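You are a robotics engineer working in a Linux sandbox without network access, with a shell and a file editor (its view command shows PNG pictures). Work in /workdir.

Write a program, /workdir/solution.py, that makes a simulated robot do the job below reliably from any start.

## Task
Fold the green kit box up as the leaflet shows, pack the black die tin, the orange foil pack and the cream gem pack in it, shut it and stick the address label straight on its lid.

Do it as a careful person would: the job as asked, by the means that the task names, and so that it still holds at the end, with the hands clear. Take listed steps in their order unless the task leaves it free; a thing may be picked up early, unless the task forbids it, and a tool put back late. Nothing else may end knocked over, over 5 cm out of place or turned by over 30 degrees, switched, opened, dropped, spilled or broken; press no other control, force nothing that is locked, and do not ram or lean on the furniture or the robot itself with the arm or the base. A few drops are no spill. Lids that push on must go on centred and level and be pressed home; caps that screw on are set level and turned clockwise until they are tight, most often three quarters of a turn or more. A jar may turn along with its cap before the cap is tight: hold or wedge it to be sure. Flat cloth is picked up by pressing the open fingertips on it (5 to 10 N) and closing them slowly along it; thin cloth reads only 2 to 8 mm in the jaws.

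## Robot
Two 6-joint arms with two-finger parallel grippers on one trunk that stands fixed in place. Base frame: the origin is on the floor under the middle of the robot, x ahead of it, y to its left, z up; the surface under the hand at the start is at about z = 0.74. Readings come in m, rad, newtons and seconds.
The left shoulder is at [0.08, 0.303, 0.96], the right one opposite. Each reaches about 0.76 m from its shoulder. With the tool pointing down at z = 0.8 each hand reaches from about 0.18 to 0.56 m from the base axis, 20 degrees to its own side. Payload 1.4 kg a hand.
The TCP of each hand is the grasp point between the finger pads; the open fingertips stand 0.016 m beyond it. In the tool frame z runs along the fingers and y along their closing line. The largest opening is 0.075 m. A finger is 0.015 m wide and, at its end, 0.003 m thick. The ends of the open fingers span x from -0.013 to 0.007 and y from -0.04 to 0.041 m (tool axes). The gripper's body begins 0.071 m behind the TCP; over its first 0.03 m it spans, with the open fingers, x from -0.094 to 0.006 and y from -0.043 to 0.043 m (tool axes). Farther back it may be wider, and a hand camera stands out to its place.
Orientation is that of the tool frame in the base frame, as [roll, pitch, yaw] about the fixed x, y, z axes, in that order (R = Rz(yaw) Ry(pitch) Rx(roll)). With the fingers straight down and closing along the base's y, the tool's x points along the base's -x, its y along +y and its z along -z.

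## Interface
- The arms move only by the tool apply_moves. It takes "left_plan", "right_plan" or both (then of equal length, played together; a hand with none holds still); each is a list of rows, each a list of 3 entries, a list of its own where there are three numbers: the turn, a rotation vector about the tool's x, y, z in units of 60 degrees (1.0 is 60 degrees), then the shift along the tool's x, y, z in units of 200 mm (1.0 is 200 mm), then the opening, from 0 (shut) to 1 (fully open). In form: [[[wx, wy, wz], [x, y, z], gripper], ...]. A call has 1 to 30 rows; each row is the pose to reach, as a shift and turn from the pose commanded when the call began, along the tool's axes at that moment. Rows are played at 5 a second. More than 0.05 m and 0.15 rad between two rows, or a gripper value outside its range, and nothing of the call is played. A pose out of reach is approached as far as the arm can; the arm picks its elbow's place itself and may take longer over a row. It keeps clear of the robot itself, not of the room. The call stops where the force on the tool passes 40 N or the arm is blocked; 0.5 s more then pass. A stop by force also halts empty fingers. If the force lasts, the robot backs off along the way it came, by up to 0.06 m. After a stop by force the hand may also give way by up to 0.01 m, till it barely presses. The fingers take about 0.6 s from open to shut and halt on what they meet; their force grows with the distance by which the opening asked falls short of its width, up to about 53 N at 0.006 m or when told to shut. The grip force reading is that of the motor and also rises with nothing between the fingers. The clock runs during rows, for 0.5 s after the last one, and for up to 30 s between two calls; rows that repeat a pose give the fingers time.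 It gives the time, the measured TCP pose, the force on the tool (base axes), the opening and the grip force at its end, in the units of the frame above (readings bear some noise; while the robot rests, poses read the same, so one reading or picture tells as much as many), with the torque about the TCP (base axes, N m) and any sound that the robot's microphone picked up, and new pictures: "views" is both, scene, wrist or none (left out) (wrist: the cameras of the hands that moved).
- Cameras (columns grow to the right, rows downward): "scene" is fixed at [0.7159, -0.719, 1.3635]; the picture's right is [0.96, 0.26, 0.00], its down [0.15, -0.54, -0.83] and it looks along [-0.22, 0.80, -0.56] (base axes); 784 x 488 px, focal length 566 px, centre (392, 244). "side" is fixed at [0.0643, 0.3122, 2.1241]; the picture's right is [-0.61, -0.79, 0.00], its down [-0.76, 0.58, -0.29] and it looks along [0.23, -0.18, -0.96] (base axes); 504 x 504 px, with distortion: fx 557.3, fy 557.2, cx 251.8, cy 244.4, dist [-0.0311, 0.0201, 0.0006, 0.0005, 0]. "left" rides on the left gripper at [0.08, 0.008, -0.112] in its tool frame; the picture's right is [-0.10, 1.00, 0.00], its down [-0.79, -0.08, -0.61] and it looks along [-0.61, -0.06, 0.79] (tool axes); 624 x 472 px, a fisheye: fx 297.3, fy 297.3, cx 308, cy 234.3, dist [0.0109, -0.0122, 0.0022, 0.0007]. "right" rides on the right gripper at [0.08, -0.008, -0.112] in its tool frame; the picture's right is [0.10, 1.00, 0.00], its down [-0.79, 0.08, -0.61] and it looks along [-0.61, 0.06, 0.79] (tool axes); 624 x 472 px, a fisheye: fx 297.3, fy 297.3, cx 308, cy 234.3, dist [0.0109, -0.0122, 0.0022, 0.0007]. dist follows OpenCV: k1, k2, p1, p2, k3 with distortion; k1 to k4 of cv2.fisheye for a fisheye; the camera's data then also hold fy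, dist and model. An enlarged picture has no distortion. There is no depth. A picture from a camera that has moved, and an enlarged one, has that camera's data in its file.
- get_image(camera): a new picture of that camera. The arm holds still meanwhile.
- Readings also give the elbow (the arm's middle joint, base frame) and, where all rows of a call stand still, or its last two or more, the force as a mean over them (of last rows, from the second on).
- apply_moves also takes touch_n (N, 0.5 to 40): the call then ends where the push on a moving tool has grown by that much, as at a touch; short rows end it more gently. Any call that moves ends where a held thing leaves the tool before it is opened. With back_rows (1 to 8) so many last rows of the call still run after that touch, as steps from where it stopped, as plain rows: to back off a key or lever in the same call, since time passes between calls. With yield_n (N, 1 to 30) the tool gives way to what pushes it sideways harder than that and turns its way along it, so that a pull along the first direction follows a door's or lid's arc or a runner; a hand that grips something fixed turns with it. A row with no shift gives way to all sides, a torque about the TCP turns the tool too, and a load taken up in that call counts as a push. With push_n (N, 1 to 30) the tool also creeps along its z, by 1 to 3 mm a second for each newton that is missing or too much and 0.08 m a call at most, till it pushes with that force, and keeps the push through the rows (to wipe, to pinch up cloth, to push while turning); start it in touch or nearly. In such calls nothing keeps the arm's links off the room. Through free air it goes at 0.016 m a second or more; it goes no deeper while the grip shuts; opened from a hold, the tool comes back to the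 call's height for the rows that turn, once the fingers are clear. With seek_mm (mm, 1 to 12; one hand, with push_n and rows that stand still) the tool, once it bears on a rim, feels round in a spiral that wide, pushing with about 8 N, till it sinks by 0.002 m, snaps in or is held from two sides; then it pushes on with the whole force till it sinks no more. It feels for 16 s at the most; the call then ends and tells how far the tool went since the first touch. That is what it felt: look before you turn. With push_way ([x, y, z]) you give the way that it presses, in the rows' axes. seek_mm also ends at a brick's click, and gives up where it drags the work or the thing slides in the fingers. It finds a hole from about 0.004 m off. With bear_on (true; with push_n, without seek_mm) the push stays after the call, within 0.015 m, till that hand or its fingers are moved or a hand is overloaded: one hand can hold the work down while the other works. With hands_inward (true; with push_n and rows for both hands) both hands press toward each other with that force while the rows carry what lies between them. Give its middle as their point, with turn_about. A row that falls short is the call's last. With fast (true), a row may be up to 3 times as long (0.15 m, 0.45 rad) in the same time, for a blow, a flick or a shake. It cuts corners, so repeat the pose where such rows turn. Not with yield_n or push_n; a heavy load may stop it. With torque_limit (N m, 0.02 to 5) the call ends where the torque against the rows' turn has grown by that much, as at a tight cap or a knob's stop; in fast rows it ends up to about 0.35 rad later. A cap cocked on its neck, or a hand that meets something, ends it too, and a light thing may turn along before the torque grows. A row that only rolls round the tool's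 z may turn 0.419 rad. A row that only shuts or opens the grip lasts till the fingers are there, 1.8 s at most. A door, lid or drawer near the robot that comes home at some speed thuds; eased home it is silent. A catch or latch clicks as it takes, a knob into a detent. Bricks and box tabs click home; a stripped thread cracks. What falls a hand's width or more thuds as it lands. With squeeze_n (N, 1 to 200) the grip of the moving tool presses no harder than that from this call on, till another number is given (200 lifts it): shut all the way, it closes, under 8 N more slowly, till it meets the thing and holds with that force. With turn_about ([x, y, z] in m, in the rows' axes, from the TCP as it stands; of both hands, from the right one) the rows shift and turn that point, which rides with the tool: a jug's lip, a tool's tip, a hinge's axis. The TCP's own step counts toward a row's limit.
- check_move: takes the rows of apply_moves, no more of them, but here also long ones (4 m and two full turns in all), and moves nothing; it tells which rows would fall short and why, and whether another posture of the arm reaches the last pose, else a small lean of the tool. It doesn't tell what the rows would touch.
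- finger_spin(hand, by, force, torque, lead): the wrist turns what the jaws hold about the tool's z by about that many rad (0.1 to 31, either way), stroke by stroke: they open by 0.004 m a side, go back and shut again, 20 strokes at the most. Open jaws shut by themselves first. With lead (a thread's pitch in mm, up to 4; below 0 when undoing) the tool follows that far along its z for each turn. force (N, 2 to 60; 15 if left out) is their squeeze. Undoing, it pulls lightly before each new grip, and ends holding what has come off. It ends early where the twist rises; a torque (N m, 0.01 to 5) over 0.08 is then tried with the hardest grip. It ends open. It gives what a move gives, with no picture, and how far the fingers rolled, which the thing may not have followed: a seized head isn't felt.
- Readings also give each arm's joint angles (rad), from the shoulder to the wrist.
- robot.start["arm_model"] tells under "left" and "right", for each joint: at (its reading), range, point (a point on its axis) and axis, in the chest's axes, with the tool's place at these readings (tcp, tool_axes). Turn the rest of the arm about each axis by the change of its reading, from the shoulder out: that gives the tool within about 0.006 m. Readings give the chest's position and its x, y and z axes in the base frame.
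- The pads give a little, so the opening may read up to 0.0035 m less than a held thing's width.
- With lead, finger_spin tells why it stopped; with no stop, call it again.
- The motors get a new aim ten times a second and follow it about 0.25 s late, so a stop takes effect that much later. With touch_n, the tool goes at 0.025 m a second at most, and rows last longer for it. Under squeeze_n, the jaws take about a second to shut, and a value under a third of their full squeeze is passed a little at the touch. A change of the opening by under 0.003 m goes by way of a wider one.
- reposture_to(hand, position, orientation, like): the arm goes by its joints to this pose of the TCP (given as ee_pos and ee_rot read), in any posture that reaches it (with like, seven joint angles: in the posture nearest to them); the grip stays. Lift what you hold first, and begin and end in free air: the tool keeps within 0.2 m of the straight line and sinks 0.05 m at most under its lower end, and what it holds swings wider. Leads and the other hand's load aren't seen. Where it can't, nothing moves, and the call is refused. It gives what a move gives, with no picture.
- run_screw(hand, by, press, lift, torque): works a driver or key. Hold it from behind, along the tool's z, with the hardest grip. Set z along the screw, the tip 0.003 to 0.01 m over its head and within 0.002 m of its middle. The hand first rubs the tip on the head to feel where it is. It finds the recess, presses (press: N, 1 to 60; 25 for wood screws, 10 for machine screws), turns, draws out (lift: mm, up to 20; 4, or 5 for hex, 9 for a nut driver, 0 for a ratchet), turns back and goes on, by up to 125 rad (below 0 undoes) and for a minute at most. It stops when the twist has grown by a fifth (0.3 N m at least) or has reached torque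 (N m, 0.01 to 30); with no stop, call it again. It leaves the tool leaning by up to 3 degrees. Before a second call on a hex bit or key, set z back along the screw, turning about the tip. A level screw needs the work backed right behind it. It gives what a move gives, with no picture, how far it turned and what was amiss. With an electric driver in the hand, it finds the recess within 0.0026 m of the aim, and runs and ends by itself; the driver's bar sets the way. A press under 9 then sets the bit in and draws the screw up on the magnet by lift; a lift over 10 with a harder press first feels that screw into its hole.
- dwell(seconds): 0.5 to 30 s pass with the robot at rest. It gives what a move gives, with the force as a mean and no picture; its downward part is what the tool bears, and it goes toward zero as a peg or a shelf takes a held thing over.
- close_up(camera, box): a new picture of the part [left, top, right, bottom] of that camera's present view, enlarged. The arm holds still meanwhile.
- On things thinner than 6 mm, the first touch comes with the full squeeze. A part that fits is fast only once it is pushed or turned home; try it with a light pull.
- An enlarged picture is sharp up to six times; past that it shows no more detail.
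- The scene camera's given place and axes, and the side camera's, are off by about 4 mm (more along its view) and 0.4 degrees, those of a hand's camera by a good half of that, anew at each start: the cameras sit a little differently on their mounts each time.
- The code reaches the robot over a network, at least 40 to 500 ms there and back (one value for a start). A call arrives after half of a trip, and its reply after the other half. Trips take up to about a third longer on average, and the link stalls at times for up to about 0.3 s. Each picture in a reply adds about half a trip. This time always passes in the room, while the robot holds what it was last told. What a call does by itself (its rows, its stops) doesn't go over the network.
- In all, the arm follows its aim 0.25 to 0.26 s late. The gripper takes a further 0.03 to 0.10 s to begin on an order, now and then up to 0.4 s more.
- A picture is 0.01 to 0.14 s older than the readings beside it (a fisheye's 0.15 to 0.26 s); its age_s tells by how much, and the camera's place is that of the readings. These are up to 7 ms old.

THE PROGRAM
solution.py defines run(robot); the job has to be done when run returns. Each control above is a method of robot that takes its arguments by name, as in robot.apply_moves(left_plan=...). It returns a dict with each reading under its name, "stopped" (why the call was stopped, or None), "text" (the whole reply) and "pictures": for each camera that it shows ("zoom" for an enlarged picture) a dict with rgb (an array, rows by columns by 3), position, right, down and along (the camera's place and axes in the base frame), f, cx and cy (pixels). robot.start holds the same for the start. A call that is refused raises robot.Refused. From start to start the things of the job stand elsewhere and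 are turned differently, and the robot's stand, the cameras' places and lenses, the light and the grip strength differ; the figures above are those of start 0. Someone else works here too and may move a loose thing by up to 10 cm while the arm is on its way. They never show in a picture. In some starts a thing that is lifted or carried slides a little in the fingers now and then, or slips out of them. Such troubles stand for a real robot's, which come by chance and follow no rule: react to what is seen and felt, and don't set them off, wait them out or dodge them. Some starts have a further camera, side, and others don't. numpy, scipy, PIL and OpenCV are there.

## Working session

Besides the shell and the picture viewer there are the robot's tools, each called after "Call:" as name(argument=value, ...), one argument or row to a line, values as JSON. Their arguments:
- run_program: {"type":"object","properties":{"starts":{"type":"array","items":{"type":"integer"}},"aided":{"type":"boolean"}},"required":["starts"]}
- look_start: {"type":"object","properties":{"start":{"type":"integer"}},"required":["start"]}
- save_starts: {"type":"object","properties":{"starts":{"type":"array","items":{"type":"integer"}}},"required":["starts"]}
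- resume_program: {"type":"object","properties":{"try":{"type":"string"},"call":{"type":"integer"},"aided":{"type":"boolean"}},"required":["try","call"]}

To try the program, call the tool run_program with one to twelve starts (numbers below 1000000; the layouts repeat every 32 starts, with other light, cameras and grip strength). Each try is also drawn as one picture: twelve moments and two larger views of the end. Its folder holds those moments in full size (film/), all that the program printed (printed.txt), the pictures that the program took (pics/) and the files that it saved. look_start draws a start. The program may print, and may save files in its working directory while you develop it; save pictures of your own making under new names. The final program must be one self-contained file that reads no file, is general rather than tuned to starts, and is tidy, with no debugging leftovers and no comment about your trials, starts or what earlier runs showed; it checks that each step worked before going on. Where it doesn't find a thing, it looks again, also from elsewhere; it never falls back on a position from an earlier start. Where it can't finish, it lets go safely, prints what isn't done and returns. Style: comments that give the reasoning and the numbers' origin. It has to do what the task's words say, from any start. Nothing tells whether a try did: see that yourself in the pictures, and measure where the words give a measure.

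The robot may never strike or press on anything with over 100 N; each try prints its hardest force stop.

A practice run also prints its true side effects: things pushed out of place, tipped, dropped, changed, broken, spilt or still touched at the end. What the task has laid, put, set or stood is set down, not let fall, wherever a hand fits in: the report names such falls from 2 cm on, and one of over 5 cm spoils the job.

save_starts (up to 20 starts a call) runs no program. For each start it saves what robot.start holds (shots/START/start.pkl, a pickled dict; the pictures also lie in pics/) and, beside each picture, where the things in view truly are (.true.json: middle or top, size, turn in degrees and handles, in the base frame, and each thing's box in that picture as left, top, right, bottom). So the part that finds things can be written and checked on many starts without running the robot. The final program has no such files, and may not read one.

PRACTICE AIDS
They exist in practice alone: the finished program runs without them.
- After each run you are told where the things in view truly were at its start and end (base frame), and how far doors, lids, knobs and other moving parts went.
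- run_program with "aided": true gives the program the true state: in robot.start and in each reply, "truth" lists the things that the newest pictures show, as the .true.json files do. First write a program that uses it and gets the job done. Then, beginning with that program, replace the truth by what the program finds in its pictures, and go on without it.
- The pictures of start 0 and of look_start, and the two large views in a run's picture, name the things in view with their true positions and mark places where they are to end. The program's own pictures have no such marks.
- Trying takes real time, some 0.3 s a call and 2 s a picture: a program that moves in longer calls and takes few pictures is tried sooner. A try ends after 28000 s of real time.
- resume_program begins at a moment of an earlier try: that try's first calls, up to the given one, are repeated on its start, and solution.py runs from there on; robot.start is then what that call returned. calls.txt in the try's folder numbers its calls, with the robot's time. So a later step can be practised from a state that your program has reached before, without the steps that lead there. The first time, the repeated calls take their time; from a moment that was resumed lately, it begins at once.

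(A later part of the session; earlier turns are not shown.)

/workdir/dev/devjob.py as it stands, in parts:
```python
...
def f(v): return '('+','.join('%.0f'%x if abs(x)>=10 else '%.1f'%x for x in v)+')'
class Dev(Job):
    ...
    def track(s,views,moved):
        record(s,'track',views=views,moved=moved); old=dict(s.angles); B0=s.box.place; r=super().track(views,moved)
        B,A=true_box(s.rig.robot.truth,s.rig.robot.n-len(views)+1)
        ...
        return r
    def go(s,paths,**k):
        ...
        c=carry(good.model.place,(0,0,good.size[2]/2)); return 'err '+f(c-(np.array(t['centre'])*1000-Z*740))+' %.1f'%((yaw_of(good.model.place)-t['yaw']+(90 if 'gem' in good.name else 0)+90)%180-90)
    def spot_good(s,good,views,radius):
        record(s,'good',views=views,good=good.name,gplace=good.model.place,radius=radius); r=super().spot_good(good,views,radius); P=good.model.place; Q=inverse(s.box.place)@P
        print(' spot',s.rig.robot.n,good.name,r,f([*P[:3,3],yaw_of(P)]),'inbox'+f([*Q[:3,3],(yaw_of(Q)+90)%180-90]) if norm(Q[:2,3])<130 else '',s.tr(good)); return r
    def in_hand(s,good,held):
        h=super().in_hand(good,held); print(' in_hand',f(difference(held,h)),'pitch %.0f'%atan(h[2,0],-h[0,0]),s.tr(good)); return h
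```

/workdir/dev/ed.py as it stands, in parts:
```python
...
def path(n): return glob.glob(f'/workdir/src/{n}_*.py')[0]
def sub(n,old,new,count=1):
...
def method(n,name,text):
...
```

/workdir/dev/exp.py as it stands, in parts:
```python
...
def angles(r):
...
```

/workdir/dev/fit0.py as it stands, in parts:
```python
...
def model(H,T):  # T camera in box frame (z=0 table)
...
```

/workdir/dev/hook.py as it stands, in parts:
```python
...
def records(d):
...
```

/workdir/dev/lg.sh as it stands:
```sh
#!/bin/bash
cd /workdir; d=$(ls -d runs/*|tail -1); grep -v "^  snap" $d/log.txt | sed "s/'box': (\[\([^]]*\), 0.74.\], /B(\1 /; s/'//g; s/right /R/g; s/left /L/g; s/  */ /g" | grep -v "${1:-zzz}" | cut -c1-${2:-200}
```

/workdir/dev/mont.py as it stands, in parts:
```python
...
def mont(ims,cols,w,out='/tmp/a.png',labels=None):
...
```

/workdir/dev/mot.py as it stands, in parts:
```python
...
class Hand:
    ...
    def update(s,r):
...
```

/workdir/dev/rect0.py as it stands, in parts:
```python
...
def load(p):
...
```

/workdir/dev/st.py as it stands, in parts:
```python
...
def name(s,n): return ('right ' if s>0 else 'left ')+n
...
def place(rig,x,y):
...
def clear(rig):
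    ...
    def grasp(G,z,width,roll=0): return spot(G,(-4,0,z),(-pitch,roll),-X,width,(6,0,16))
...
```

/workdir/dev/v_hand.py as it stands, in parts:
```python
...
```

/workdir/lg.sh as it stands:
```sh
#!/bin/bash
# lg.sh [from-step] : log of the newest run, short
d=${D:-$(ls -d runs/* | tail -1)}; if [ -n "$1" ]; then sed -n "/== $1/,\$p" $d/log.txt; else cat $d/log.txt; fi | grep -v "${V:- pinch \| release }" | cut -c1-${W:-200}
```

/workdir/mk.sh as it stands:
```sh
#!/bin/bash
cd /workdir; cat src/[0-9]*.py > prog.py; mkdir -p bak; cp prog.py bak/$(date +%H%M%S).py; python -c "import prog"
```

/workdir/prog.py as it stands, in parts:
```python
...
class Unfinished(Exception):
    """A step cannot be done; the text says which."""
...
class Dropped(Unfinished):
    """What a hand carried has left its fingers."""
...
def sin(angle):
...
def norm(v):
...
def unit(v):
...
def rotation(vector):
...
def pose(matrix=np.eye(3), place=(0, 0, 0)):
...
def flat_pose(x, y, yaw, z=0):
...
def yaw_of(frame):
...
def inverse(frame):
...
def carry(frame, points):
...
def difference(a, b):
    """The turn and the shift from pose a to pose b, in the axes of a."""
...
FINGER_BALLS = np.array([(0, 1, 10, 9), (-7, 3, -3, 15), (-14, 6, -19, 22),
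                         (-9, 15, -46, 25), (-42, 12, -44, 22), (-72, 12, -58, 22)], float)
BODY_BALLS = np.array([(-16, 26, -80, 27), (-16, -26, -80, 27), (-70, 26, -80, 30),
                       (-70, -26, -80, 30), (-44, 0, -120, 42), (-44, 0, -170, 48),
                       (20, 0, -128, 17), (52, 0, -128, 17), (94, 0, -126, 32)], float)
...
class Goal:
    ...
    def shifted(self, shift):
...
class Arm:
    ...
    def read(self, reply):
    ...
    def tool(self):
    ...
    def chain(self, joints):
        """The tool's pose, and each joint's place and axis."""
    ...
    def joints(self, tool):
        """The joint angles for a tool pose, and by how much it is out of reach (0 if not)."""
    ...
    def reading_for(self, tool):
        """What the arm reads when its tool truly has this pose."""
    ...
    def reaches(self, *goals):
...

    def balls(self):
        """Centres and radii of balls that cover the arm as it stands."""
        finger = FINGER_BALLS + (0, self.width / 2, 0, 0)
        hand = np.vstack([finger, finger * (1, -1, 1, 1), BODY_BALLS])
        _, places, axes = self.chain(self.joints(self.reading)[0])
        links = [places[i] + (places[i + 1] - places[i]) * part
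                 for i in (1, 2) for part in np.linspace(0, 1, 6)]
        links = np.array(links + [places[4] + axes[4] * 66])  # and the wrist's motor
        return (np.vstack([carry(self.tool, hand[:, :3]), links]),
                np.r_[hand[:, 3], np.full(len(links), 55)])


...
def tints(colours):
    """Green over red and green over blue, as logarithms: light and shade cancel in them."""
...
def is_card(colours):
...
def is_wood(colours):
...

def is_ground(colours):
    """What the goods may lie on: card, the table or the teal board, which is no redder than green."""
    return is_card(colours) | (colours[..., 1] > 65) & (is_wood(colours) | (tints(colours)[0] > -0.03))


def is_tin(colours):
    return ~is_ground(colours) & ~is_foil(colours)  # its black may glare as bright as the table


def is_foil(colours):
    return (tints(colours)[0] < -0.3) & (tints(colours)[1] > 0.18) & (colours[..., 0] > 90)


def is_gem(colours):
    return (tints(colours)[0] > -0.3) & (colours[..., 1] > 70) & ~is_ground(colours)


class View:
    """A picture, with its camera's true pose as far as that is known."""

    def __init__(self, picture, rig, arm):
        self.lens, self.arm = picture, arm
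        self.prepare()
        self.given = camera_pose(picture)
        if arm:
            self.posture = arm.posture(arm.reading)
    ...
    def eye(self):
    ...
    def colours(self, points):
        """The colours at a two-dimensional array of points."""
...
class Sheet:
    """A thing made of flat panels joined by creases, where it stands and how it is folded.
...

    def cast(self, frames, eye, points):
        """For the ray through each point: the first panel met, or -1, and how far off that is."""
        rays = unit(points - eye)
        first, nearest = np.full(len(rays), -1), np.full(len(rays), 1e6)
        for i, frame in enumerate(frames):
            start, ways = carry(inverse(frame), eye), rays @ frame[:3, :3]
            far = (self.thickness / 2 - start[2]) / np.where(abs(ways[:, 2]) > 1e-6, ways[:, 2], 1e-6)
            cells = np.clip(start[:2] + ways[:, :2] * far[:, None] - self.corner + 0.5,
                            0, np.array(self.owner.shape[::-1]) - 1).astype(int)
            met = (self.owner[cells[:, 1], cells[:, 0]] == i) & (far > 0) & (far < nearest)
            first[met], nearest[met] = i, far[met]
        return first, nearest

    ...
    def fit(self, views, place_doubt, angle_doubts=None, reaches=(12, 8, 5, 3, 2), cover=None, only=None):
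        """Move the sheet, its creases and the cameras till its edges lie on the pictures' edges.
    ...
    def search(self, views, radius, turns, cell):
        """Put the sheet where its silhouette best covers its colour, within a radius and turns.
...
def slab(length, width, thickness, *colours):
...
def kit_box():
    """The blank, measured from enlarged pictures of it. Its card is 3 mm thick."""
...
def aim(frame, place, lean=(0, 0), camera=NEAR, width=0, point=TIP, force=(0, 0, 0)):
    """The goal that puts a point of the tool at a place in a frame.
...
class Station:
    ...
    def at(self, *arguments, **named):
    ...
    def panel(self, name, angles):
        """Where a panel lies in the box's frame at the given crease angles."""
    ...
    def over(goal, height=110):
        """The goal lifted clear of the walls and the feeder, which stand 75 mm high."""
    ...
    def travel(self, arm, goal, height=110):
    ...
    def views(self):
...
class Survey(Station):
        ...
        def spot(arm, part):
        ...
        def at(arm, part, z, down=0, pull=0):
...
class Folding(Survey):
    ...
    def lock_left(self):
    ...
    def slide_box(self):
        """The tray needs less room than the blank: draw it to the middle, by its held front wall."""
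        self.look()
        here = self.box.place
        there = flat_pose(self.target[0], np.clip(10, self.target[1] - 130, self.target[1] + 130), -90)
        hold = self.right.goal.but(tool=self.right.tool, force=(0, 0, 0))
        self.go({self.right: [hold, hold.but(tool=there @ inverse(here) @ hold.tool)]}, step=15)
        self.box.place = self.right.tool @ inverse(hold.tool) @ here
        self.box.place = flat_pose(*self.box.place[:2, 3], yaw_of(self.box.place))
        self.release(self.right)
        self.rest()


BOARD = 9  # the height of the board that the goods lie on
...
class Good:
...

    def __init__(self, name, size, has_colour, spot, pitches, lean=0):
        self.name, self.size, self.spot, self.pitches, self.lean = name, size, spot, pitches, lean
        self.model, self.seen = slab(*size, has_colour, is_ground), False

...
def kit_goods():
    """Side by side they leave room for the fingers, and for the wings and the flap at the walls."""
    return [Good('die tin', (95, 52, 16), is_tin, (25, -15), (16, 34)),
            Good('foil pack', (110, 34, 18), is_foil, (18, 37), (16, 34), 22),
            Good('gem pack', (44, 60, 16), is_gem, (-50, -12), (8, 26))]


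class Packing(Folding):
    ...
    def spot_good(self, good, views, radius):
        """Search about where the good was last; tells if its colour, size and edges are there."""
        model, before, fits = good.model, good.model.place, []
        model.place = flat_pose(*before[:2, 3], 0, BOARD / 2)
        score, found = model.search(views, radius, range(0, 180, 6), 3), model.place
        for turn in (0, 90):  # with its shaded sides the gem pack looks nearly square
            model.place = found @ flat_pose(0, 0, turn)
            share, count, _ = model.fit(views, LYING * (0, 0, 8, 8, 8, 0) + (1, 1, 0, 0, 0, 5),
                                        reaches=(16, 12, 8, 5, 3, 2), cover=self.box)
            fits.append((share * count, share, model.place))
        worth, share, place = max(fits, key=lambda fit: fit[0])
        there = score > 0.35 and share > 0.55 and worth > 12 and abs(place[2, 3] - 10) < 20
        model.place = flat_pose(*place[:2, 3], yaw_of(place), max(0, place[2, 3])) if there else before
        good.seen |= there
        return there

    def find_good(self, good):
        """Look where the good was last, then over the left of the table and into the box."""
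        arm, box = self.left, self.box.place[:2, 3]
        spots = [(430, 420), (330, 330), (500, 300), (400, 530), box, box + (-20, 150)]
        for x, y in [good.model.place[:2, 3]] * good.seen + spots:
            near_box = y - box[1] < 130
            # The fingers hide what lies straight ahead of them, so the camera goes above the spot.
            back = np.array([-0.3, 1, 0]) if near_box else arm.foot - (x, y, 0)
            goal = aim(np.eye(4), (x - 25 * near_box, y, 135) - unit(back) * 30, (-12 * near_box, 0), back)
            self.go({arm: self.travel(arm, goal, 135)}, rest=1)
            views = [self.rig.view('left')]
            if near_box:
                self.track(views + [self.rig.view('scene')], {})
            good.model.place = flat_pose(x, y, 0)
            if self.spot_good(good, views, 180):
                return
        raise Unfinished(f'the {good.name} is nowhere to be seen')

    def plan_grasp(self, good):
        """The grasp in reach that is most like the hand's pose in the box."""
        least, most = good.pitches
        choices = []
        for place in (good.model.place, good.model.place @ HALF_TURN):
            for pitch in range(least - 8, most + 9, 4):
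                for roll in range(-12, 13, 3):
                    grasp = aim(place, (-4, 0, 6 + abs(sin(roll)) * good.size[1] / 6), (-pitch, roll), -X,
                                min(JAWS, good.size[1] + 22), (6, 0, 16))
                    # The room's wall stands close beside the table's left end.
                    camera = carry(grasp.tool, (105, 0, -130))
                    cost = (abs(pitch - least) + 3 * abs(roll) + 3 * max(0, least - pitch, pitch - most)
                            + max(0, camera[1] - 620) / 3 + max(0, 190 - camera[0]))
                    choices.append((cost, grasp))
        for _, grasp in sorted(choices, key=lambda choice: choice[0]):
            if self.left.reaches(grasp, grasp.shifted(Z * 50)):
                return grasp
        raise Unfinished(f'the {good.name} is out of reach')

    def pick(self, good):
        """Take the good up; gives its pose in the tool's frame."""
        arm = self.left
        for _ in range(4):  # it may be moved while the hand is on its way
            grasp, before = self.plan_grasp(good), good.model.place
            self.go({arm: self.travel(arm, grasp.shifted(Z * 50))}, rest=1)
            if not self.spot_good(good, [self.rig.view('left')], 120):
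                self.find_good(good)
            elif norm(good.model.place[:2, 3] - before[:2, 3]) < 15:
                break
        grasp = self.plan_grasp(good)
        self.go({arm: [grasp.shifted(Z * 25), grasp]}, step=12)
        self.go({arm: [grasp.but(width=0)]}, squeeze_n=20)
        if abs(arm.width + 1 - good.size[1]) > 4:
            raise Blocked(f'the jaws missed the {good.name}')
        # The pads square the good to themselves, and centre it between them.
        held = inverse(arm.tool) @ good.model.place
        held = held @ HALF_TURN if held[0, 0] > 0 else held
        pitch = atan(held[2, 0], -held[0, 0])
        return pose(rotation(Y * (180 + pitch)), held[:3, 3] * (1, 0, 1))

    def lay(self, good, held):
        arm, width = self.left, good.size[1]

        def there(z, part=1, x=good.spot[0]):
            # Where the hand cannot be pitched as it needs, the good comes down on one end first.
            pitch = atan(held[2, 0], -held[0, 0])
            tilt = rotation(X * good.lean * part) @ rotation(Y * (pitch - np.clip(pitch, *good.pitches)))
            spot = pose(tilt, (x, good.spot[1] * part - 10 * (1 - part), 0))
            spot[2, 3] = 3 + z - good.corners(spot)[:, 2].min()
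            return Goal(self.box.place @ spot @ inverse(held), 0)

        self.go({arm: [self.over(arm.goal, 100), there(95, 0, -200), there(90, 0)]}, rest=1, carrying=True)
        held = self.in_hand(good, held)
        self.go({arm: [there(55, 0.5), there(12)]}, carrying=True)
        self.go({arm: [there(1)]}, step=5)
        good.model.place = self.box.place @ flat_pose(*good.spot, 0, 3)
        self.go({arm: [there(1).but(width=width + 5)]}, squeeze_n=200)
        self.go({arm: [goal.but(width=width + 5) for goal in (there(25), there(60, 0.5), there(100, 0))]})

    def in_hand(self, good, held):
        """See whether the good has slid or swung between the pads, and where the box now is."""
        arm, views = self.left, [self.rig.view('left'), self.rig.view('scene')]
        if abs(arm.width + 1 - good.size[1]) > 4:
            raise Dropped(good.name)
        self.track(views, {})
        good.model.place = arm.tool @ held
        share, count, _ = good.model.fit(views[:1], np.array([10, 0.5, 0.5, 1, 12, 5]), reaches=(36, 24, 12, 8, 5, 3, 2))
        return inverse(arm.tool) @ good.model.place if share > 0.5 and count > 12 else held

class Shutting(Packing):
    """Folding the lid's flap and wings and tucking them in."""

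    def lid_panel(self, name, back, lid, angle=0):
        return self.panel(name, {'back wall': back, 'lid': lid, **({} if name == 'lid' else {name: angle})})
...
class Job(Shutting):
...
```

View /tmp/a.png

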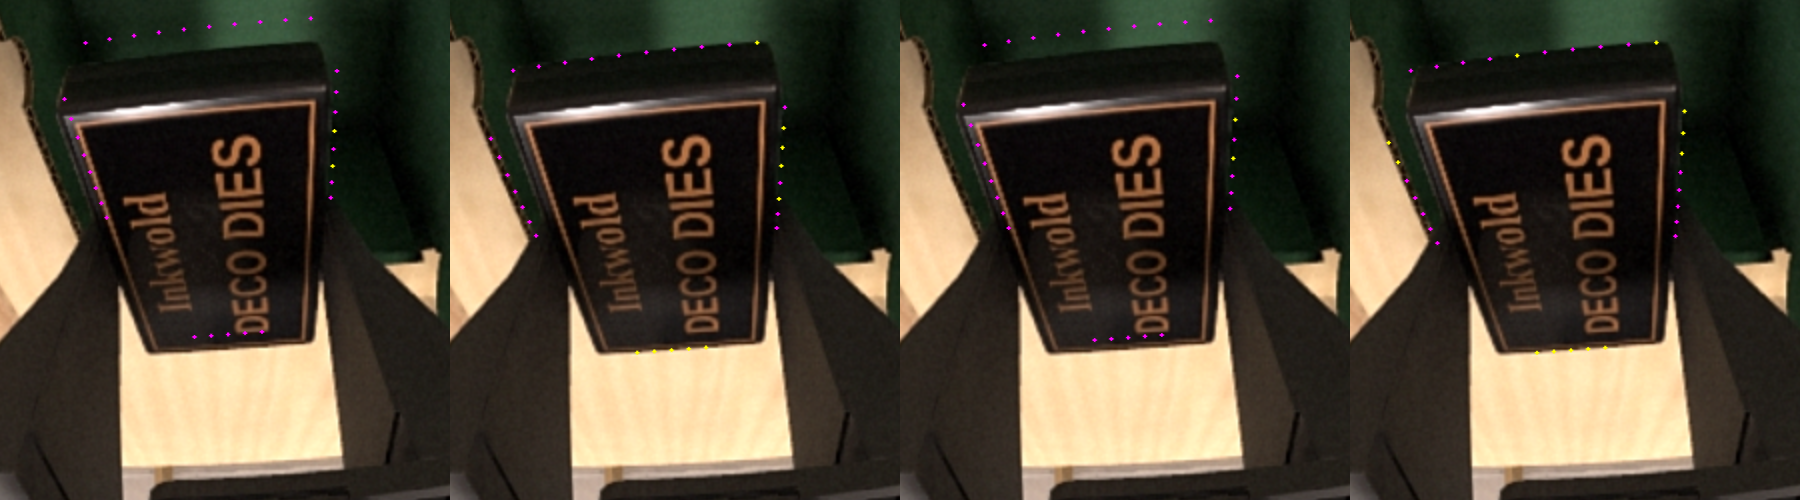

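```bash
cd /workdir && python - <<'E'
import sys; sys.path.insert(0,'dev')
from ed import *
sub(6,"        self.model, self.seen = slab(*size, has_colour, is_ground), False","        # Rounded edges take about 1.5 mm off its outline.\n        self.model, self.seen = slab(size[0] - 1.5, size[1] - 1.5, size[2], has_colour, is_ground), False")
sub(6,"for x, y in [good.model.place[:2, 3]] * good.seen + spots:","for x, y in [good.model.place[:2, 3]] + spots if good.seen else spots:")
sub(6,"        good.seen |= there\n","        good.seen = good.seen or there\n")
sub(6,'''            views = [self.rig.view('left')]
            if near_box:
                self.track(views + [self.rig.view('scene')], {})
''','''            views = self.views() if near_box else [self.rig.view('left')]
            if near_box:
                self.track(views, {})
''')
sub(6,"if self.spot_good(good, views, 180):","if self.spot_good(good, views[:1], 180):")
sub(6,'''        self.go({arm: [self.over(arm.goal, 100), there(95, 0, -200), there(90, 0)]}, rest=1, carrying=True)
        held = self.in_hand(good, held)
''','''        self.go({arm: [self.over(arm.goal, 40)]}, rest=1, carrying=True)
        held = self.in_hand(good, held)
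        self.go({arm: [self.over(arm.goal, 100), there(95, 0, -200), there(90, 0)]}, rest=1, carrying=True)
        held = self.in_hand(good, held)
''')
method(6,'in_hand','''
    def in_hand(self, good, held):
        """See whether the good has slid or swung between the pads, which is all that it can do."""
        arm, view = self.left, self.rig.view('left')
        if abs(arm.width + 1 - good.size[1]) > 4:
            raise Dropped(good.name)
        good.model.place = arm.tool @ held
        square = flat_pose(0, 0, -yaw_of(good.model.place))  # turns the doubts into the good's axes
        view.camera, good.model.place = square @ view.camera, square @ good.model.place
        view.balls[0] = carry(square, view.balls[0])
        share, count, _ = good.model.fit([view], np.array([0.5, 8, 0.5, 12, 0.5, 2]), reaches=(36, 24, 12, 8, 5, 3, 2))
        good.model.place = inverse(square) @ good.model.place
        return inverse(arm.tool) @ good.model.place if share > 0.65 and count > 12 else held
''')
s=open('dev/devjob.py').read().replace("h=super().in_hand(good,held); print(' in_hand',","h=super().in_hand(good,held); print(' in_hand',s.rig.robot.n,f(difference(s.left.tool@held,good.model.place)),")
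open('dev/devjob.py','w').write(s)
E
./mk.sh
```

```text
(no output)
```

Call:
resume_program(
  try="074_start0",
  call=284,
  aided=true,
)

```text
start 0: the program ran to its end; ended at 536 s after 51 calls; force stops 0; side effects: black die tin was let fall 5 cm into its place; picture: runs/076_start0/film.png
truly, at the start (base frame, m): green kit box middle [0.503, 0.025, 0.741], turned 60.0 degrees; black die tin middle [0.539, 0.431, 0.757], turned -96.0 degrees; green kit box inside top [0.5, 0.027, 0.743], turned 60.0 degrees; orange foil pack middle [0.446, 0.447, 0.758], turned -100.0 degrees; cream gem pack middle [0.357, 0.462, 0.757], turned -103.0 degrees; address label middle [0.499, -0.299, 0.815], turned -83.0 degrees; green kit box right lid wing middle [0.393, 0.217, 0.741], turned to 0.0 degrees (shut 90.0, open 0.0); kit goods board middle [0.446, 0.447, 0.744], turned -100.0 degrees; green kit box tuck flap middle [0.259, 0.164, 0.741], turned to -0.0 degrees (shut 90.0, open 0.0); green kit box right back ear middle [0.482, 0.178, 0.741], turned to 0.0 degrees (shut 90.0, open 0.0); green kit box lid middle [0.338, 0.119, 0.741], turned to 0.0 degrees (shut 90.0, open 0.0); label feeder middle [0.537, -0.294, 0.777], turned -83.0 degrees; green kit box left inner wall middle [0.4, -0.156, 0.741], turned to 0.0 degrees (shut 90.0, open 0.0); green kit box back wall middle [0.419, 0.072, 0.741], turned to -0.0 degrees (shut 90.0, open 0.0); green kit box left wall top middle [0.418, -0.124, 0.741], turned to 0.0 degrees (shut 90.0, open 0.0); green kit box right inner wall middle [0.606, 0.205, 0.741], turned to 0.0 degrees (shut 90.0, open 0.0)
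truly, at the end (base frame, m): green kit box middle [0.417, 0.026, 0.741], turned -80.0 degrees; black die tin middle [0.408, 0.016, 0.751], turned 99.0 degrees; green kit box inside top [0.421, 0.026, 0.743], turned -80.0 degrees; orange foil pack middle [0.46, 0.012, 0.752], turned 99.0 degrees; cream gem pack middle [0.357, 0.462, 0.757], turned -103.0 degrees; address label middle [0.499, -0.299, 0.815], turned -83.0 degrees; green kit box left lid wing middle [0.473, 0.15, 0.87], turned to 0.5 degrees (shut 90.0, open 0.0); green kit box left wall top middle [0.401, 0.12, 0.811], turned to 85.8 degrees (shut 90.0, open 0.0); green kit box left outer wall middle [0.4, 0.123, 0.776], turned to 89.6 degrees (shut 90.0, open 0.0); green kit box left inner wall middle [0.401, 0.116, 0.777], turned to 93.6 degrees (shut 90.0, open 0.0); green kit box left back ear middle [0.438, 0.126, 0.777], turned to 89.7 degrees (shut 90.0, open 0.0); green kit box lid middle [0.493, 0.039, 0.87], turned to -1.6 degrees (shut 90.0, open 0.0); green kit box tuck flap middle [0.505, 0.041, 0.959], turned to -1.4 degrees (shut 90.0, open 0.0); green kit box back wall middle [0.482, 0.037, 0.776], turned to 84.0 degrees (shut 90.0, open 0.0); green kit box front wall middle [0.357, 0.015, 0.776], turned to 89.7 degrees (shut 90.0, open 0.0); green kit box right wall top middle [0.434, -0.068, 0.811], turned to 85.8 degrees (shut 90.0, open 0.0)
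truly, parts that move: green kit box right lid wing turns from 90 (shut) to 0 (open) degrees: 0 at the start, 0 to 0.4 on the way, 0.3 at the end; green kit box tuck flap turns from 90 (shut) to 0 (open) degrees: -0 at the start, -1.4 to -0 on the way, -1.4 at the end; green kit box right back ear turns from 90 (shut) to 0 (open) degrees: 0 at the start, 0 to 89.7 on the way, 89.7 at the end; green kit box lid turns from 90 (shut) to 0 (open) degrees: 0 at the start, -1.6 to 0 on the way, -1.6 at the end; green kit box left inner wall turns from 90 (shut) to 0 (open) degrees: 0 at the start, 0 to 93.6 on the way, 93.6 at the end; green kit box back wall turns from 90 (shut) to 0 (open) degrees: -0 at the start, -0 to 84 on the way, 84 at the end; green kit box left wall top turns from 90 (shut) to 0 (open) degrees: 0 at the start, 0 to 85.8 on the way, 85.8 at the end; green kit box right inner wall turns from 90 (shut) to 0 (open) degrees: 0 at the start, 0 to 93.6 on the way, 93.6 at the end
```

```bash
cd /workdir && V='find_good\| pick' ./lg.sh
```

```text
 spot 287 die tin True (549,411,4.9,82)  err (10.0,-20,-4.1) -2.0
 spot 289 die tin True (547,412,7.8,82)  err (7.7,-19,-1.2) -1.7
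  . 292 lay L (-396,165,38) e(0.5,-2.2,-2.8) r0 F(-1,7,-2) w51.7
 in_hand 293 (0.1,0.4,0.1,3.4,-0.4,-0.1) (0.1,0.4,0.1,3.4,-0.4,-0.1) pitch 16 err (6.4,-17,-0.1) -1.5
  . 295 lay L (23,-9.6,101) e(0.6,-1.5,1.5) r0 F(3,2,-1) w51.5
 in_hand 296 (0.0,6.1,-0.1,-0.5,0.1,-0.9) (0.0,0.0,0.0,0.0,0.0,0.0) pitch 16 err (-4.9,-16,4.3) -1.9
  ! 297 ['stopped in row 3 (left hand): the held thing left the tool; the commanded pose is now the measured one']
  STOP lay 1555 Dropped('stopped in row 3 (left hand): the held thing left the tool; the commanded pose is now the measured one')
  . 297 lay L (23,-15,23) e(-0.5,0.5,13) r0 F(-2,-3,-0) w39.4
  . 298 pack L (22,-14,36) e(0.4,1.6,1.4) r0 F(1,2,-0) w47.4
 look 302 0.65 850 (386,10,-90) err (-1.9,17,-1.9) Rfrontear 93/90
 spot 302 die tin True (370,2.6,0.0,90) inbox(7.8,-16,0.0,-0.2) err (-5.9,-15,-3.0) -1.1
 spot 304 foil pack True (454,430,8.0,78)  err (8.4,-17,-1.0) -1.6
 spot 306 foil pack True (453,430,8.9,78)  err (7.4,-17,-0.1) -1.7
  . 309 lay L (-415,68,38) e(1,-0.7,0.6) r0 F(0,-4,-2) w33.2
 in_hand 310 (0.1,0.4,0.3,3.2,-0.4,-0.1) (0.1,0.4,0.3,3.2,-0.4,-0.1) pitch 16 err (6.4,-16,0.3) -1.5
  . 312 lay L (17,-9.5,103) e(-0,1.3,4.5) r0 F(3,3,0) w33.2
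 in_hand 313 (0.1,0.2,0.2,-0.2,-0.3,0.2) (0.1,0.2,0.2,-0.2,-0.3,0.2) pitch 16 err (-4.3,-14,0.5) -1.8
  . 314 lay L (17,34,31) e(0.1,-0.9,3.8) r1 F(0,0,1) w33.2
  . 315 lay L (17,34,20) e(0.4,-1.6,3.2) r1 F(-1,-1,1) w33.2
  . 316 lay L (17,34,20) e(0.6,0.9,4) r0 F(-1,-0,-0) w39.1
  . 317 lay L (17,-9.3,113) e(-0.6,1.3,2.6) r1 F(-4,-5,-1) w39.1
 look 321 0.61 819 (383,12,-90) err (-1.8,15,-4.3) front 92/90 Rfrontear 94/90
 spot 321 foil pack False (423,-7.5,0.0,0.0) inbox(20,39,0.0,90) err (-4.3,-15,-3.0) 89.0
 spot 323 foil pack False (430,420,0.0,0.0)  err (-30,408,-3.0) 81.0
 spot 325 foil pack False (330,330,0.0,0.0)  err (-130,318,-3.0) 81.0
 spot 327 foil pack False (500,300,0.0,0.0)  err (40,288,-3.0) 81.0
 spot 329 foil pack False (400,530,0.0,0.0)  err (-60,518,-3.0) 81.0
 look 333 0.31 451 (396,8.2,-86) err (-5.6,14,-24) 
 spot 333 foil pack False (386,10,0.0,0.0) inbox(-3.0,-10,-0.0,86) err (-74,-1.6,-3.0) 81.0
 spot 335 foil pack False (366,160,0.0,0.0)  err (-94,148,-3.0) 81.0
== failed call 335 t 536
```

```bash
cd /workdir && ls runs/076_start0/pics | tr '\n' ' '; sed -n '292,299p' runs/076_start0/calls.txt | cut -c1-260; ls runs/076_start0/film
```

```text
333_scene.json 333_scene.png 336_left.json 336_left.png 338_left.json 338_left.png 342_left.json 342_left.png 345_left.json 345_left.png 350_left.json 350_left.png 351_right.json 351_right.png 352_scene.json 352_scene.png 354_left.json 354_left.png 356_left.json 356_left.png 360_left.json 360_left.png 363_left.json 363_left.png 370_left.json 370_left.png 371_right.json 371_right.png 372_scene.json 372_scene.png 374_left.json 374_left.png 376_left.json 376_left.png 378_left.json 378_left.png 380_left.json 380_left.png 382_left.json 382_left.png 383_right.json 383_right.png 384_scene.json 384_scene.png 386_left.json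 386_left.png 292 472.1 s apply_moves
293 472.2 s get_image
294 479.5 s apply_moves
295 480.6 s apply_moves
296 480.8 s get_image
297 482.3 s apply_moves
298 483.1 s apply_moves
299 485.6 s apply_moves
00_458s.png
01_458s.png
02_458s.png
03_483s.png
04_486s.png
05_486s.png
06_513s.png
07_513s.png
08_516s.png
09_533s.png
10_533s.png
11_536s.png
```

```bash
cd /workdir && cat > /tmp/t.py <<'E'
import sys; sys.path[:0]=['/workdir','/workdir/dev']
from v_hand import *
import glob
d='runs/076_start0'; ims=[]
fs=sorted(glob.glob(d+'/pics/*left.png')); print(fs)
mont([np.clip(cv2.imread(f)*1.4,0,255).astype(np.uint8) for f in fs[2:10]],4,480,labels=[f[-12:] for f in fs[2:10]])
E
python /tmp/t.py >/dev/null
```

```text
(no output)
```

View /tmp/a.png

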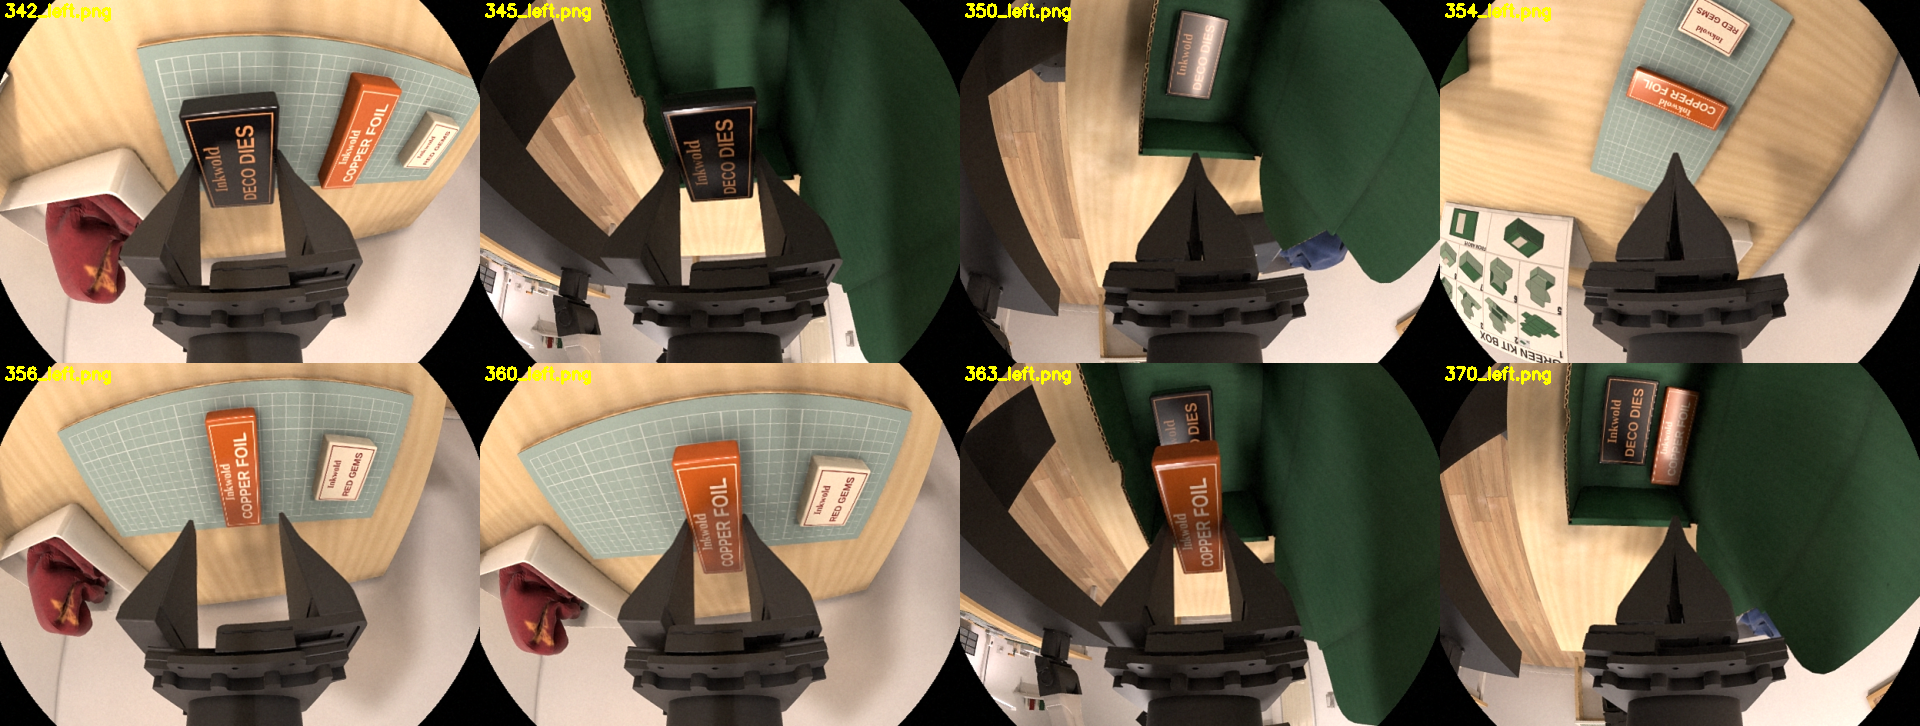

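```bash
cd /workdir
python - <<'E'
import sys; sys.path.insert(0,'dev')
from ed import *
sub(3,"    return (tints(colours)[0] < -0.3) & (tints(colours)[1] > 0.18) & (colours[..., 0] > 90)\n",
      "    return (tints(colours)[0] < -0.22) & (colours[..., 0] > 90) & ~is_ground(colours)\n")
sub(3,"    return ~is_ground(colours) & ~is_foil(colours)  # its black may glare as bright as the table\n",
      "    # Its black may glare as bright as the table, so it is told mostly by its size.\n    return ~is_ground(colours) & ((tints(colours)[0] > -0.35) | (colours[..., 0] < 90))\n")
sub(2,'''    def balls(self):
        """Centres and radii of balls that cover the arm as it stands."""
        finger = FINGER_BALLS + (0, self.width / 2, 0, 0)
        hand = np.vstack([finger, finger * (1, -1, 1, 1), BODY_BALLS])
        _, places, axes = self.chain(self.joints(self.reading)[0])
''','''    def balls(self, goal=None):
        """Centres and radii of balls that cover the arm, as it stands or at a goal."""
        tool, width = (goal.tool, goal.width) if goal else (self.tool, self.width)
        finger = FINGER_BALLS + (0, width / 2, 0, 0)
        hand = np.vstack([finger, finger * (1, -1, 1, 1), BODY_BALLS])
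        _, places, axes = self.chain(self.joints(self.reading_for(tool))[0])
''')
sub(2,"np.vstack([carry(self.tool, hand[:, :3]), links])","np.vstack([carry(tool, hand[:, :3]), links])")
sub(3,'''    def cast(self, frames''','''    def overlap(self, centres, radii):
        """How deep any of these balls reaches over the rim of any panel."""
        frames = self.frames()[self.rim[:, 0].astype(int), :3]
        points = np.einsum('nij,nj->ni', frames[:, :, :2], self.rim[:, 1:3]) + frames[:, :, 3]
        return (radii - norm(points[:, None] - centres)).max()

    def cast(self, frames''')
sub(5,"np.clip(10, self.target[1] - 130, self.target[1] + 130)","np.clip(self.target[1], -30, 15)")
sub(6,"def __init__(self, name, size, has_colour, spot, pitches, lean=0):\n        self.name, self.size, self.spot, self.pitches, self.lean = name, size, spot, pitches, lean\n",
      "def __init__(self, name, size, has_colour, squeeze, spot, pitches, lean=0):\n        self.name, self.size, self.squeeze = name, size, squeeze\n        self.spot, self.pitches, self.lean = spot, pitches, lean\n")
sub(6,"is_tin, (25, -15)","is_tin, 50, (25, -14)"); sub(6,"is_foil, (18, 37)","is_foil, 30, (18, 37)"); sub(6,"is_gem, (-50, -12)","is_gem, 30, (-51, -12)")
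sub(6,"squeeze_n=20)\n        if abs","squeeze_n=good.squeeze)\n        if abs")
sub(6,"(-4, 0, 6 + abs(sin(roll))","(-1, 0, 3 + abs(sin(roll))")
method(6,'find_good','''
    def gate(self):
        """Left of the box, clear of its wing: the hand turns only outside of this pose."""
        return self.at((-240, -10, 110), (-16, 0), -X, None)

    def find_good(self, good):
        """Look where the good was last, then over the left of the table and into the box."""
        arm, box = self.left, self.box.place[:2, 3]
        spots = [(430, 420), (330, 330), (500, 320), (400, 530), box]
        for x, y in [good.model.place[:2, 3]] + spots if good.seen else spots:
            # The fingers hide what lies straight ahead of them, so the camera goes above the spot.
            in_box = y - box[1] < 200
            if in_box:
                goal = self.at((min(25, box[1] - y + 45), -20, 125), (-12, -6), -X)
            else:
                back = unit(arm.foot - (x, y, 0))
                goal = aim(np.eye(4), (x, y, 135) - back * 60, (0, 0), back)
            self.go({arm: self.way_to(goal)}, rest=1)
            views = self.views() if in_box else [self.rig.view('left')]
            if in_box:
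                self.track(views, {})
            good.model.place = flat_pose(x, y, 0)
            if self.spot_good(good, views[:1], 180):
                return
        raise Unfinished(f'the {good.name} is nowhere to be seen')

    def way_to(self, goal):
        """The left hand's path to a goal, through the gate if just one end is over the box."""
        path = self.travel(self.left, goal)
        inside = [carry(inverse(self.box.place), end.tool[:3, 3])[0] > -150 for end in path[:2]]
        return path[:1] + [self.gate()] * int(inside[0] != inside[1]) + path[1:]
''')
sub(6,"self.go({arm: self.travel(arm, grasp.shifted(Z * 50))}, rest=1)","self.go({arm: self.way_to(grasp.shifted(Z * 50))}, rest=1)")
sub(6,"there(95, 0, -200)","there(95, 0, -240)")
sub(6,'''            if self.left.reaches(grasp, grasp.shifted(Z * 50)):
                return grasp
''','''            # The balls are about 15 mm larger than the parts that they cover.
            if self.left.reaches(grasp, grasp.shifted(Z * 50)) and self.box.overlap(*self.left.balls(grasp)) < 15:
                return grasp
''')
E
./mk.sh; cat > /tmp/t.py <<'E'
import sys; sys.path[:0]=['/workdir','/workdir/dev']
from v_hand import *
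from devjob import f
d='runs/076_start0'; job=pickle.load(open(d+'/failed.pkl','rb'))[0]; G={g.name:g for g in kit_goods()}
for r in records(d):
    job.box.place=r['place']; job.angles.update(r['angles'])
    if r['tag']=='good':
        o=''
        for g in G.values():
            c=r['views'][0].camera; g.model.place=flat_pose(*r['gplace'][:2,3],0,4.5); sc=g.model.search(r['views'],r['radius'],range(0,180,6),3)
            g.model.place=r['gplace']; t=job.spot_good(g,r['views'],r['radius']); o+=' | %s %.2f %d %s'%(g.name[:4],sc,t,f(g.model.place[:3,3]) if t else ''); r['views'][0].camera=c
        print(r['n'],o)
job.box.place=flat_pose(385,10,-90)
for g in G.values():
    for lean in (0,10,22):
        gr=aim(job.box.place@pose(rotation(X*lean),(*g.spot,3)),(-1,0,3),(-g.pitches[0],0),-X,g.size[1]+10,(6,0,16)); c,rad=job.left.balls(gr)
        print(g.name,lean,'overlap fingers %.0f body %.0f links %.0f'%tuple(job.box.overlap(c[s],rad[s]) for s in(slice(0,12),slice(12,21),slice(21,None))))
E
python /tmp/t.py
```

```text
287  | die  0.53 1 (549,411,4.9) | foil 0.84 1 (454,431,8.6) | gem  0.65 1 (366,448,10)
289  | die  0.83 1 (547,412,7.8) | foil 0.65 1 (453,431,7.6) | gem  0.42 0 
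302  | die  0.85 1 (370,2.6,0.0) | foil 0.25 0  | gem  0.68 0 
304  | die  0.38 0  | foil 0.83 1 (454,430,8.0) | gem  0.64 1 (367,448,10)
306  | die  0.53 0  | foil 0.88 1 (453,430,8.9) | gem  0.79 0 
321  | die  0.62 1 (372,1.3,0.0) | foil 0.24 0  | gem  0.25 0 
323  | die  0.38 0  | foil 0.24 0  | gem  0.64 1 (366,448,9.8)
325  | die  0.55 0  | foil 0.24 0  | gem  0.77 1 (369,451,4.9)
327  | die  0.45 0  | foil 0.24 0  | gem  0.42 0 
329  | die  0.45 0  | foil 0.24 0  | gem  0.52 0 
333  | die  0.55 1 (414,-0.8,0.0) | foil 0.44 0  | gem  0.52 1 (407,16,4.1)
335  | die  0.61 0  | foil 0.29 0  | gem  0.23 0 
die tin 0 overlap fingers 22 body -12 links -4
die tin 10 overlap fingers 13 body -1 links -41
die tin 22 overlap fingers 1 body 5 links -84
foil pack 0 overlap fingers 20 body 3 links 35
foil pack 10 overlap fingers 16 body -12 links 10
foil pack 22 overlap fingers 2 body -7 links -29
gem pack 0 overlap fingers 23 body -13 links 5
gem pack 10 overlap fingers 11 body -1 links -32
gem pack 22 overlap fingers 4 body 6 links -74
```

```bash
cd /workdir && cat > /tmp/t.py <<'E'
import sys; sys.path[:0]=['/workdir','/workdir/dev']
from v_hand import *
from devjob import f
d='runs/076_start0'; job=pickle.load(open(d+'/failed.pkl','rb'))[0]; G={g.name:g for g in kit_goods()}; ims=[]
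for r in records(d):
    if r['tag']=='good' and r['n'] in(306,321,289):
        v=r['views'][0]; im=np.clip(v.image,0,255).astype(np.uint8); cl=im.copy(); g=is_ground(v.image); cl[g]=(0,80,0); cl[~g]=(255,255,255); cl[is_foil(v.image)]=(255,120,0); cl[is_wood(v.image)&g]=(90,60,30)
        a=(slice(0,200),slice(220,420)) if r['n']==321 else (slice(50,250),slice(380,580))
        ims+=[im[a][...,::-1].copy(),cl[a][...,::-1].copy()]
        if r['n']==321:
            for y in(50,80,110,140): print(v.image[y,305:330:6].round().tolist())
        if r['n']==306:
            for y in(110,130,150): print(v.image[y,410:500:12].round().tolist())
mont(ims,6,300)
E
python /tmp/t.py
```

```text
[[103.0, 111.0, 105.0], [111.0, 98.0, 80.0], [232.0, 215.0, 191.0], [237.0, 220.0, 196.0], [178.0, 137.0, 118.0], [172.0, 128.0, 111.0], [246.0, 216.0, 199.0], [134.0, 146.0, 139.0]]
[[84.0, 92.0, 86.0], [192.0, 180.0, 158.0], [232.0, 210.0, 191.0], [236.0, 217.0, 193.0], [238.0, 208.0, 188.0], [238.0, 220.0, 197.0], [170.0, 153.0, 140.0], [134.0, 149.0, 139.0]]
[[92.0, 82.0, 69.0], [171.0, 137.0, 123.0], [157.0, 110.0, 98.0], [230.0, 216.0, 191.0], [239.0, 222.0, 199.0], [237.0, 219.0, 194.0], [133.0, 144.0, 137.0], [145.0, 157.0, 149.0]]
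[[237.0, 193.0, 169.0], [213.0, 176.0, 158.0], [143.0, 109.0, 95.0], [63.0, 37.0, 22.0], [46.0, 20.0, 3.0]]
[[224.0, 194.0, 175.0], [158.0, 134.0, 118.0], [74.0, 50.0, 32.0], [46.0, 20.0, 3.0], [3.0, 0.0, 0.0]]
[[179.0, 160.0, 143.0], [95.0, 71.0, 58.0], [51.0, 27.0, 10.0], [3.0, 1.0, 0.0], [4.0, 10.0, 3.0]]
[[93.0, 77.0, 63.0], [62.0, 41.0, 31.0], [4.0, 3.0, 0.0], [7.0, 11.0, 7.0], [13.0, 27.0, 13.0]]
```

View /tmp/a.png

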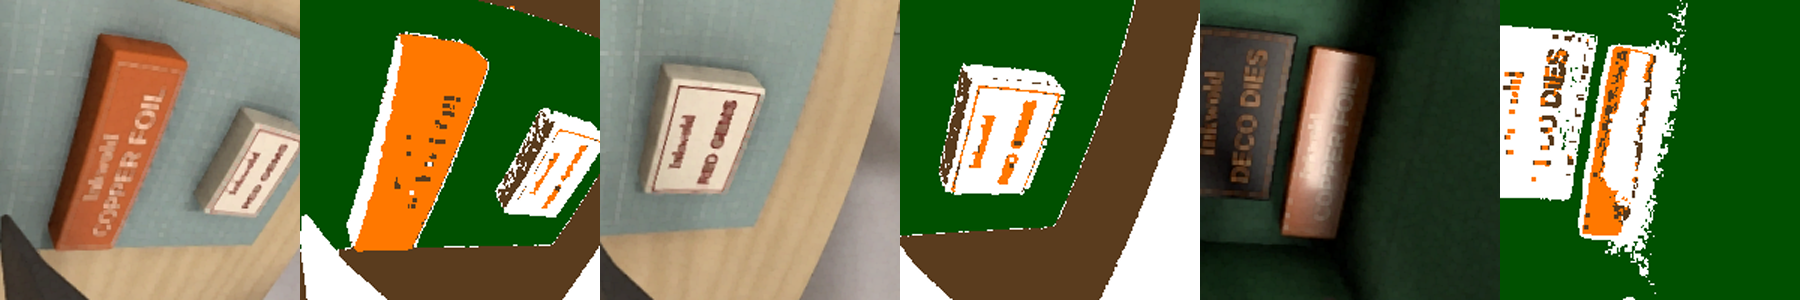

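```bash
cd /workdir && python - <<'E'
import sys; sys.path.insert(0,'dev')
from ed import *
s=open(path(3)).read(); a=s.index('def is_ground'); b=s.index('class View')
s=s[:a]+'''def is_ground(colours):
    """What the goods may lie on: card, the table or the teal board, which is no redder than green."""
    return is_card(colours) | (colours[..., 1] > 65) & (is_wood(colours) | (tints(colours)[0] > -0.03))


def is_dull(colours):
    """Card, board and deep shade: all but the table, whose tint a pack's shaded side may have."""
    return (tints(colours)[0] > -0.03) | (colours[..., 0] < 45)


def is_tin(colours):
    # Its black may glare as bright as the table, so it is told mostly by its size.
    return ~is_ground(colours) & ((tints(colours)[0] > -0.35) | (colours[..., 0] < 90))


def is_foil(colours):
    return (tints(colours)[0] < -0.12) & (colours[..., 0] > 45) & ~is_wood(colours)


def is_gem(colours):
    return (tints(colours)[0] > -0.3) & (colours[..., 1] > 70) & ~is_ground(colours)


'''+s[b:]
open(path(3),'w').write(s)
method(6,'spot_good','''
    def spot_good(self, good, views, near, radius):
        """Search round a spot; tells if the good's colour, size and edges are there."""
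        model, before, fits = good.model, good.model.place, []
        for model.around in (is_dull, is_ground):
            model.place = flat_pose(*near, 0, BOARD / 2)
            score, found = model.search(views, radius, range(0, 180, 6), 3), model.place
            for turn in (0, 90):  # with its shaded sides the gem pack looks nearly square
                model.place = found @ flat_pose(0, 0, turn)
                share, count, _ = model.fit(views, np.array([1, 1, 8, 8, 8, 5]), reaches=(16, 12, 8, 5, 3, 2),
                                            cover=self.box)
                if score > 0.3 and share > 0.65 and count > 16 and -8 < model.place[2, 3] < 26:
                    fits.append((share + score, model.place))
        place = max(fits, key=lambda fit: fit[0])[1] if fits else before
        model.place = flat_pose(*place[:2, 3], yaw_of(place), max(0, place[2, 3]))
        good.seen = good.seen or bool(fits)
        return bool(fits)
''')
sub(6,'''            good.model.place = flat_pose(x, y, 0)
            if self.spot_good(good, views[:1], 180):''','''            if self.spot_good(good, views[:1], (x, y), 180):''')
sub(6,"[self.rig.view('left')], 120):","[self.rig.view('left')], before[:2, 3], 120):")
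sub(6,"self.box.overlap(*self.left.balls(grasp)) < 15:","self.box.overlap(*bulk) < 15:")
sub(6,"            # The balls are about","            bulk = (part[2 * len(FINGER_BALLS):] for part in self.left.balls(grasp))\n            # The balls are about")
s=open('dev/devjob.py').read().replace("def spot_good(s,good,views,radius):","def spot_good(s,good,views,near,radius):").replace("gplace=good.model.place,radius=radius); r=super().spot_good(good,views,radius)","gplace=flat_pose(*near,0),radius=radius); r=super().spot_good(good,views,near,radius)")
open('dev/devjob.py','w').write(s)
E
./mk.sh; cat > dev/v_spot.py <<'E'
import sys; sys.path[:0]=['/workdir','/workdir/dev']
from v_hand import *
from devjob import f
d=sys.argv[1]; job=Job.__new__(Job); job.box=kit_box(); job.angles=job.box.angles; G={g.name:g for g in kit_goods()}; L=[]
fit=Sheet.fit; search=Sheet.search
def fit2(s,*a,**k): r=fit(s,*a,**k); L.append('%.2f/%d'%r[:2]); return r
def search2(s,*a,**k): r=search(s,*a,**k); L.append('s%.2f'%r); return r
Sheet.fit=fit2; Sheet.search=search2
for r in records(d):
    job.box.place=r['place']; job.angles.update(r['angles'])
    if r['tag']=='good' and (len(sys.argv)<3 or str(r['n']) in sys.argv[2:]):
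        for g in G.values():
            c=r['views'][0].camera; L.clear(); t=job.spot_good(g,r['views'],r['gplace'][:2,3],r['radius']); r['views'][0].camera=c
            if t or g.name==r['good']: print(r['n'],g.name[:4],t,f(g.model.place[:3,3]) if t else '',' '.join(L))
E
python dev/v_spot.py runs/076_start0
```

```text
287 die  True (549,411,4.9) s0.56 0.62/20 0.06/2 s0.53 1.00/34 0.15/6
287 foil True (454,431,8.5) s0.90 0.96/52 0.06/3 s0.91 0.96/52 0.00/0
287 gem  True (366,448,11) s0.65 1.00/32 0.52/16 s0.65 0.88/29 0.52/16
289 die  True (547,412,8.0) s0.80 0.68/38 0.04/2 s0.82 1.00/56 0.02/1
289 foil True (453,431,7.6) s0.63 0.89/47 0.00/0 s0.66 0.98/52 0.04/2
302 die  True (370,2.6,0.0) s0.85 0.77/43 0.02/1 s0.86 0.82/46 0.25/14
304 foil True (454,430,8.0) s0.89 1.00/54 0.00/0 s0.90 0.98/53 0.02/1
304 gem  True (366,448,11) s0.64 1.00/33 0.50/16 s0.65 0.97/32 0.52/16
306 foil True (453,430,8.8) s0.82 0.80/43 0.00/0 s0.88 0.98/53 0.04/2
306 gem  True (365,449,8.2) s0.74 0.95/36 0.42/16 s0.79 0.55/21 0.37/14
321 die  True (372,1.4,0.0) s0.69 0.70/39 0.23/12 s0.62 0.84/47 0.22/12
321 foil False  s0.64 0.63/34 0.14/5 s0.46 0.39/21 0.10/3
323 foil False  s0.17 0.00/0 0.00/0 s0.24 0.00/0 0.00/0
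323 gem  True (366,448,11) s0.64 1.00/32 0.52/16 s0.64 0.76/26 0.48/15
325 foil False  s0.17 0.00/0 0.00/0 s0.24 0.00/0 0.00/0
325 gem  True (369,451,5.2) s0.77 1.00/38 0.42/16 s0.77 0.87/33 0.42/16
327 foil False  s0.18 0.00/0 0.00/0 s0.24 0.00/0 0.00/0
329 die  True (358,432,4.4) s0.38 0.71/20 0.06/2 s0.45 0.59/17 0.38/10
329 foil False  s0.10 0.59/17 0.00/0 s0.24 0.00/0 0.00/0
329 gem  True (366,448,6.6) s0.54 0.96/25 0.67/16 s0.53 0.69/18 0.61/14
333 die  True (414,-0.8,0.0) s0.73 0.73/41 0.34/19 s0.55 0.59/33 0.23/12
333 foil True (468,-4.9,4.6) s0.81 1.00/25 0.12/3 s0.55 0.34/10 0.30/6
335 foil True (463,-16,4.4) s0.81 0.93/25 0.28/7 s0.41 0.45/13 0.19/5
```

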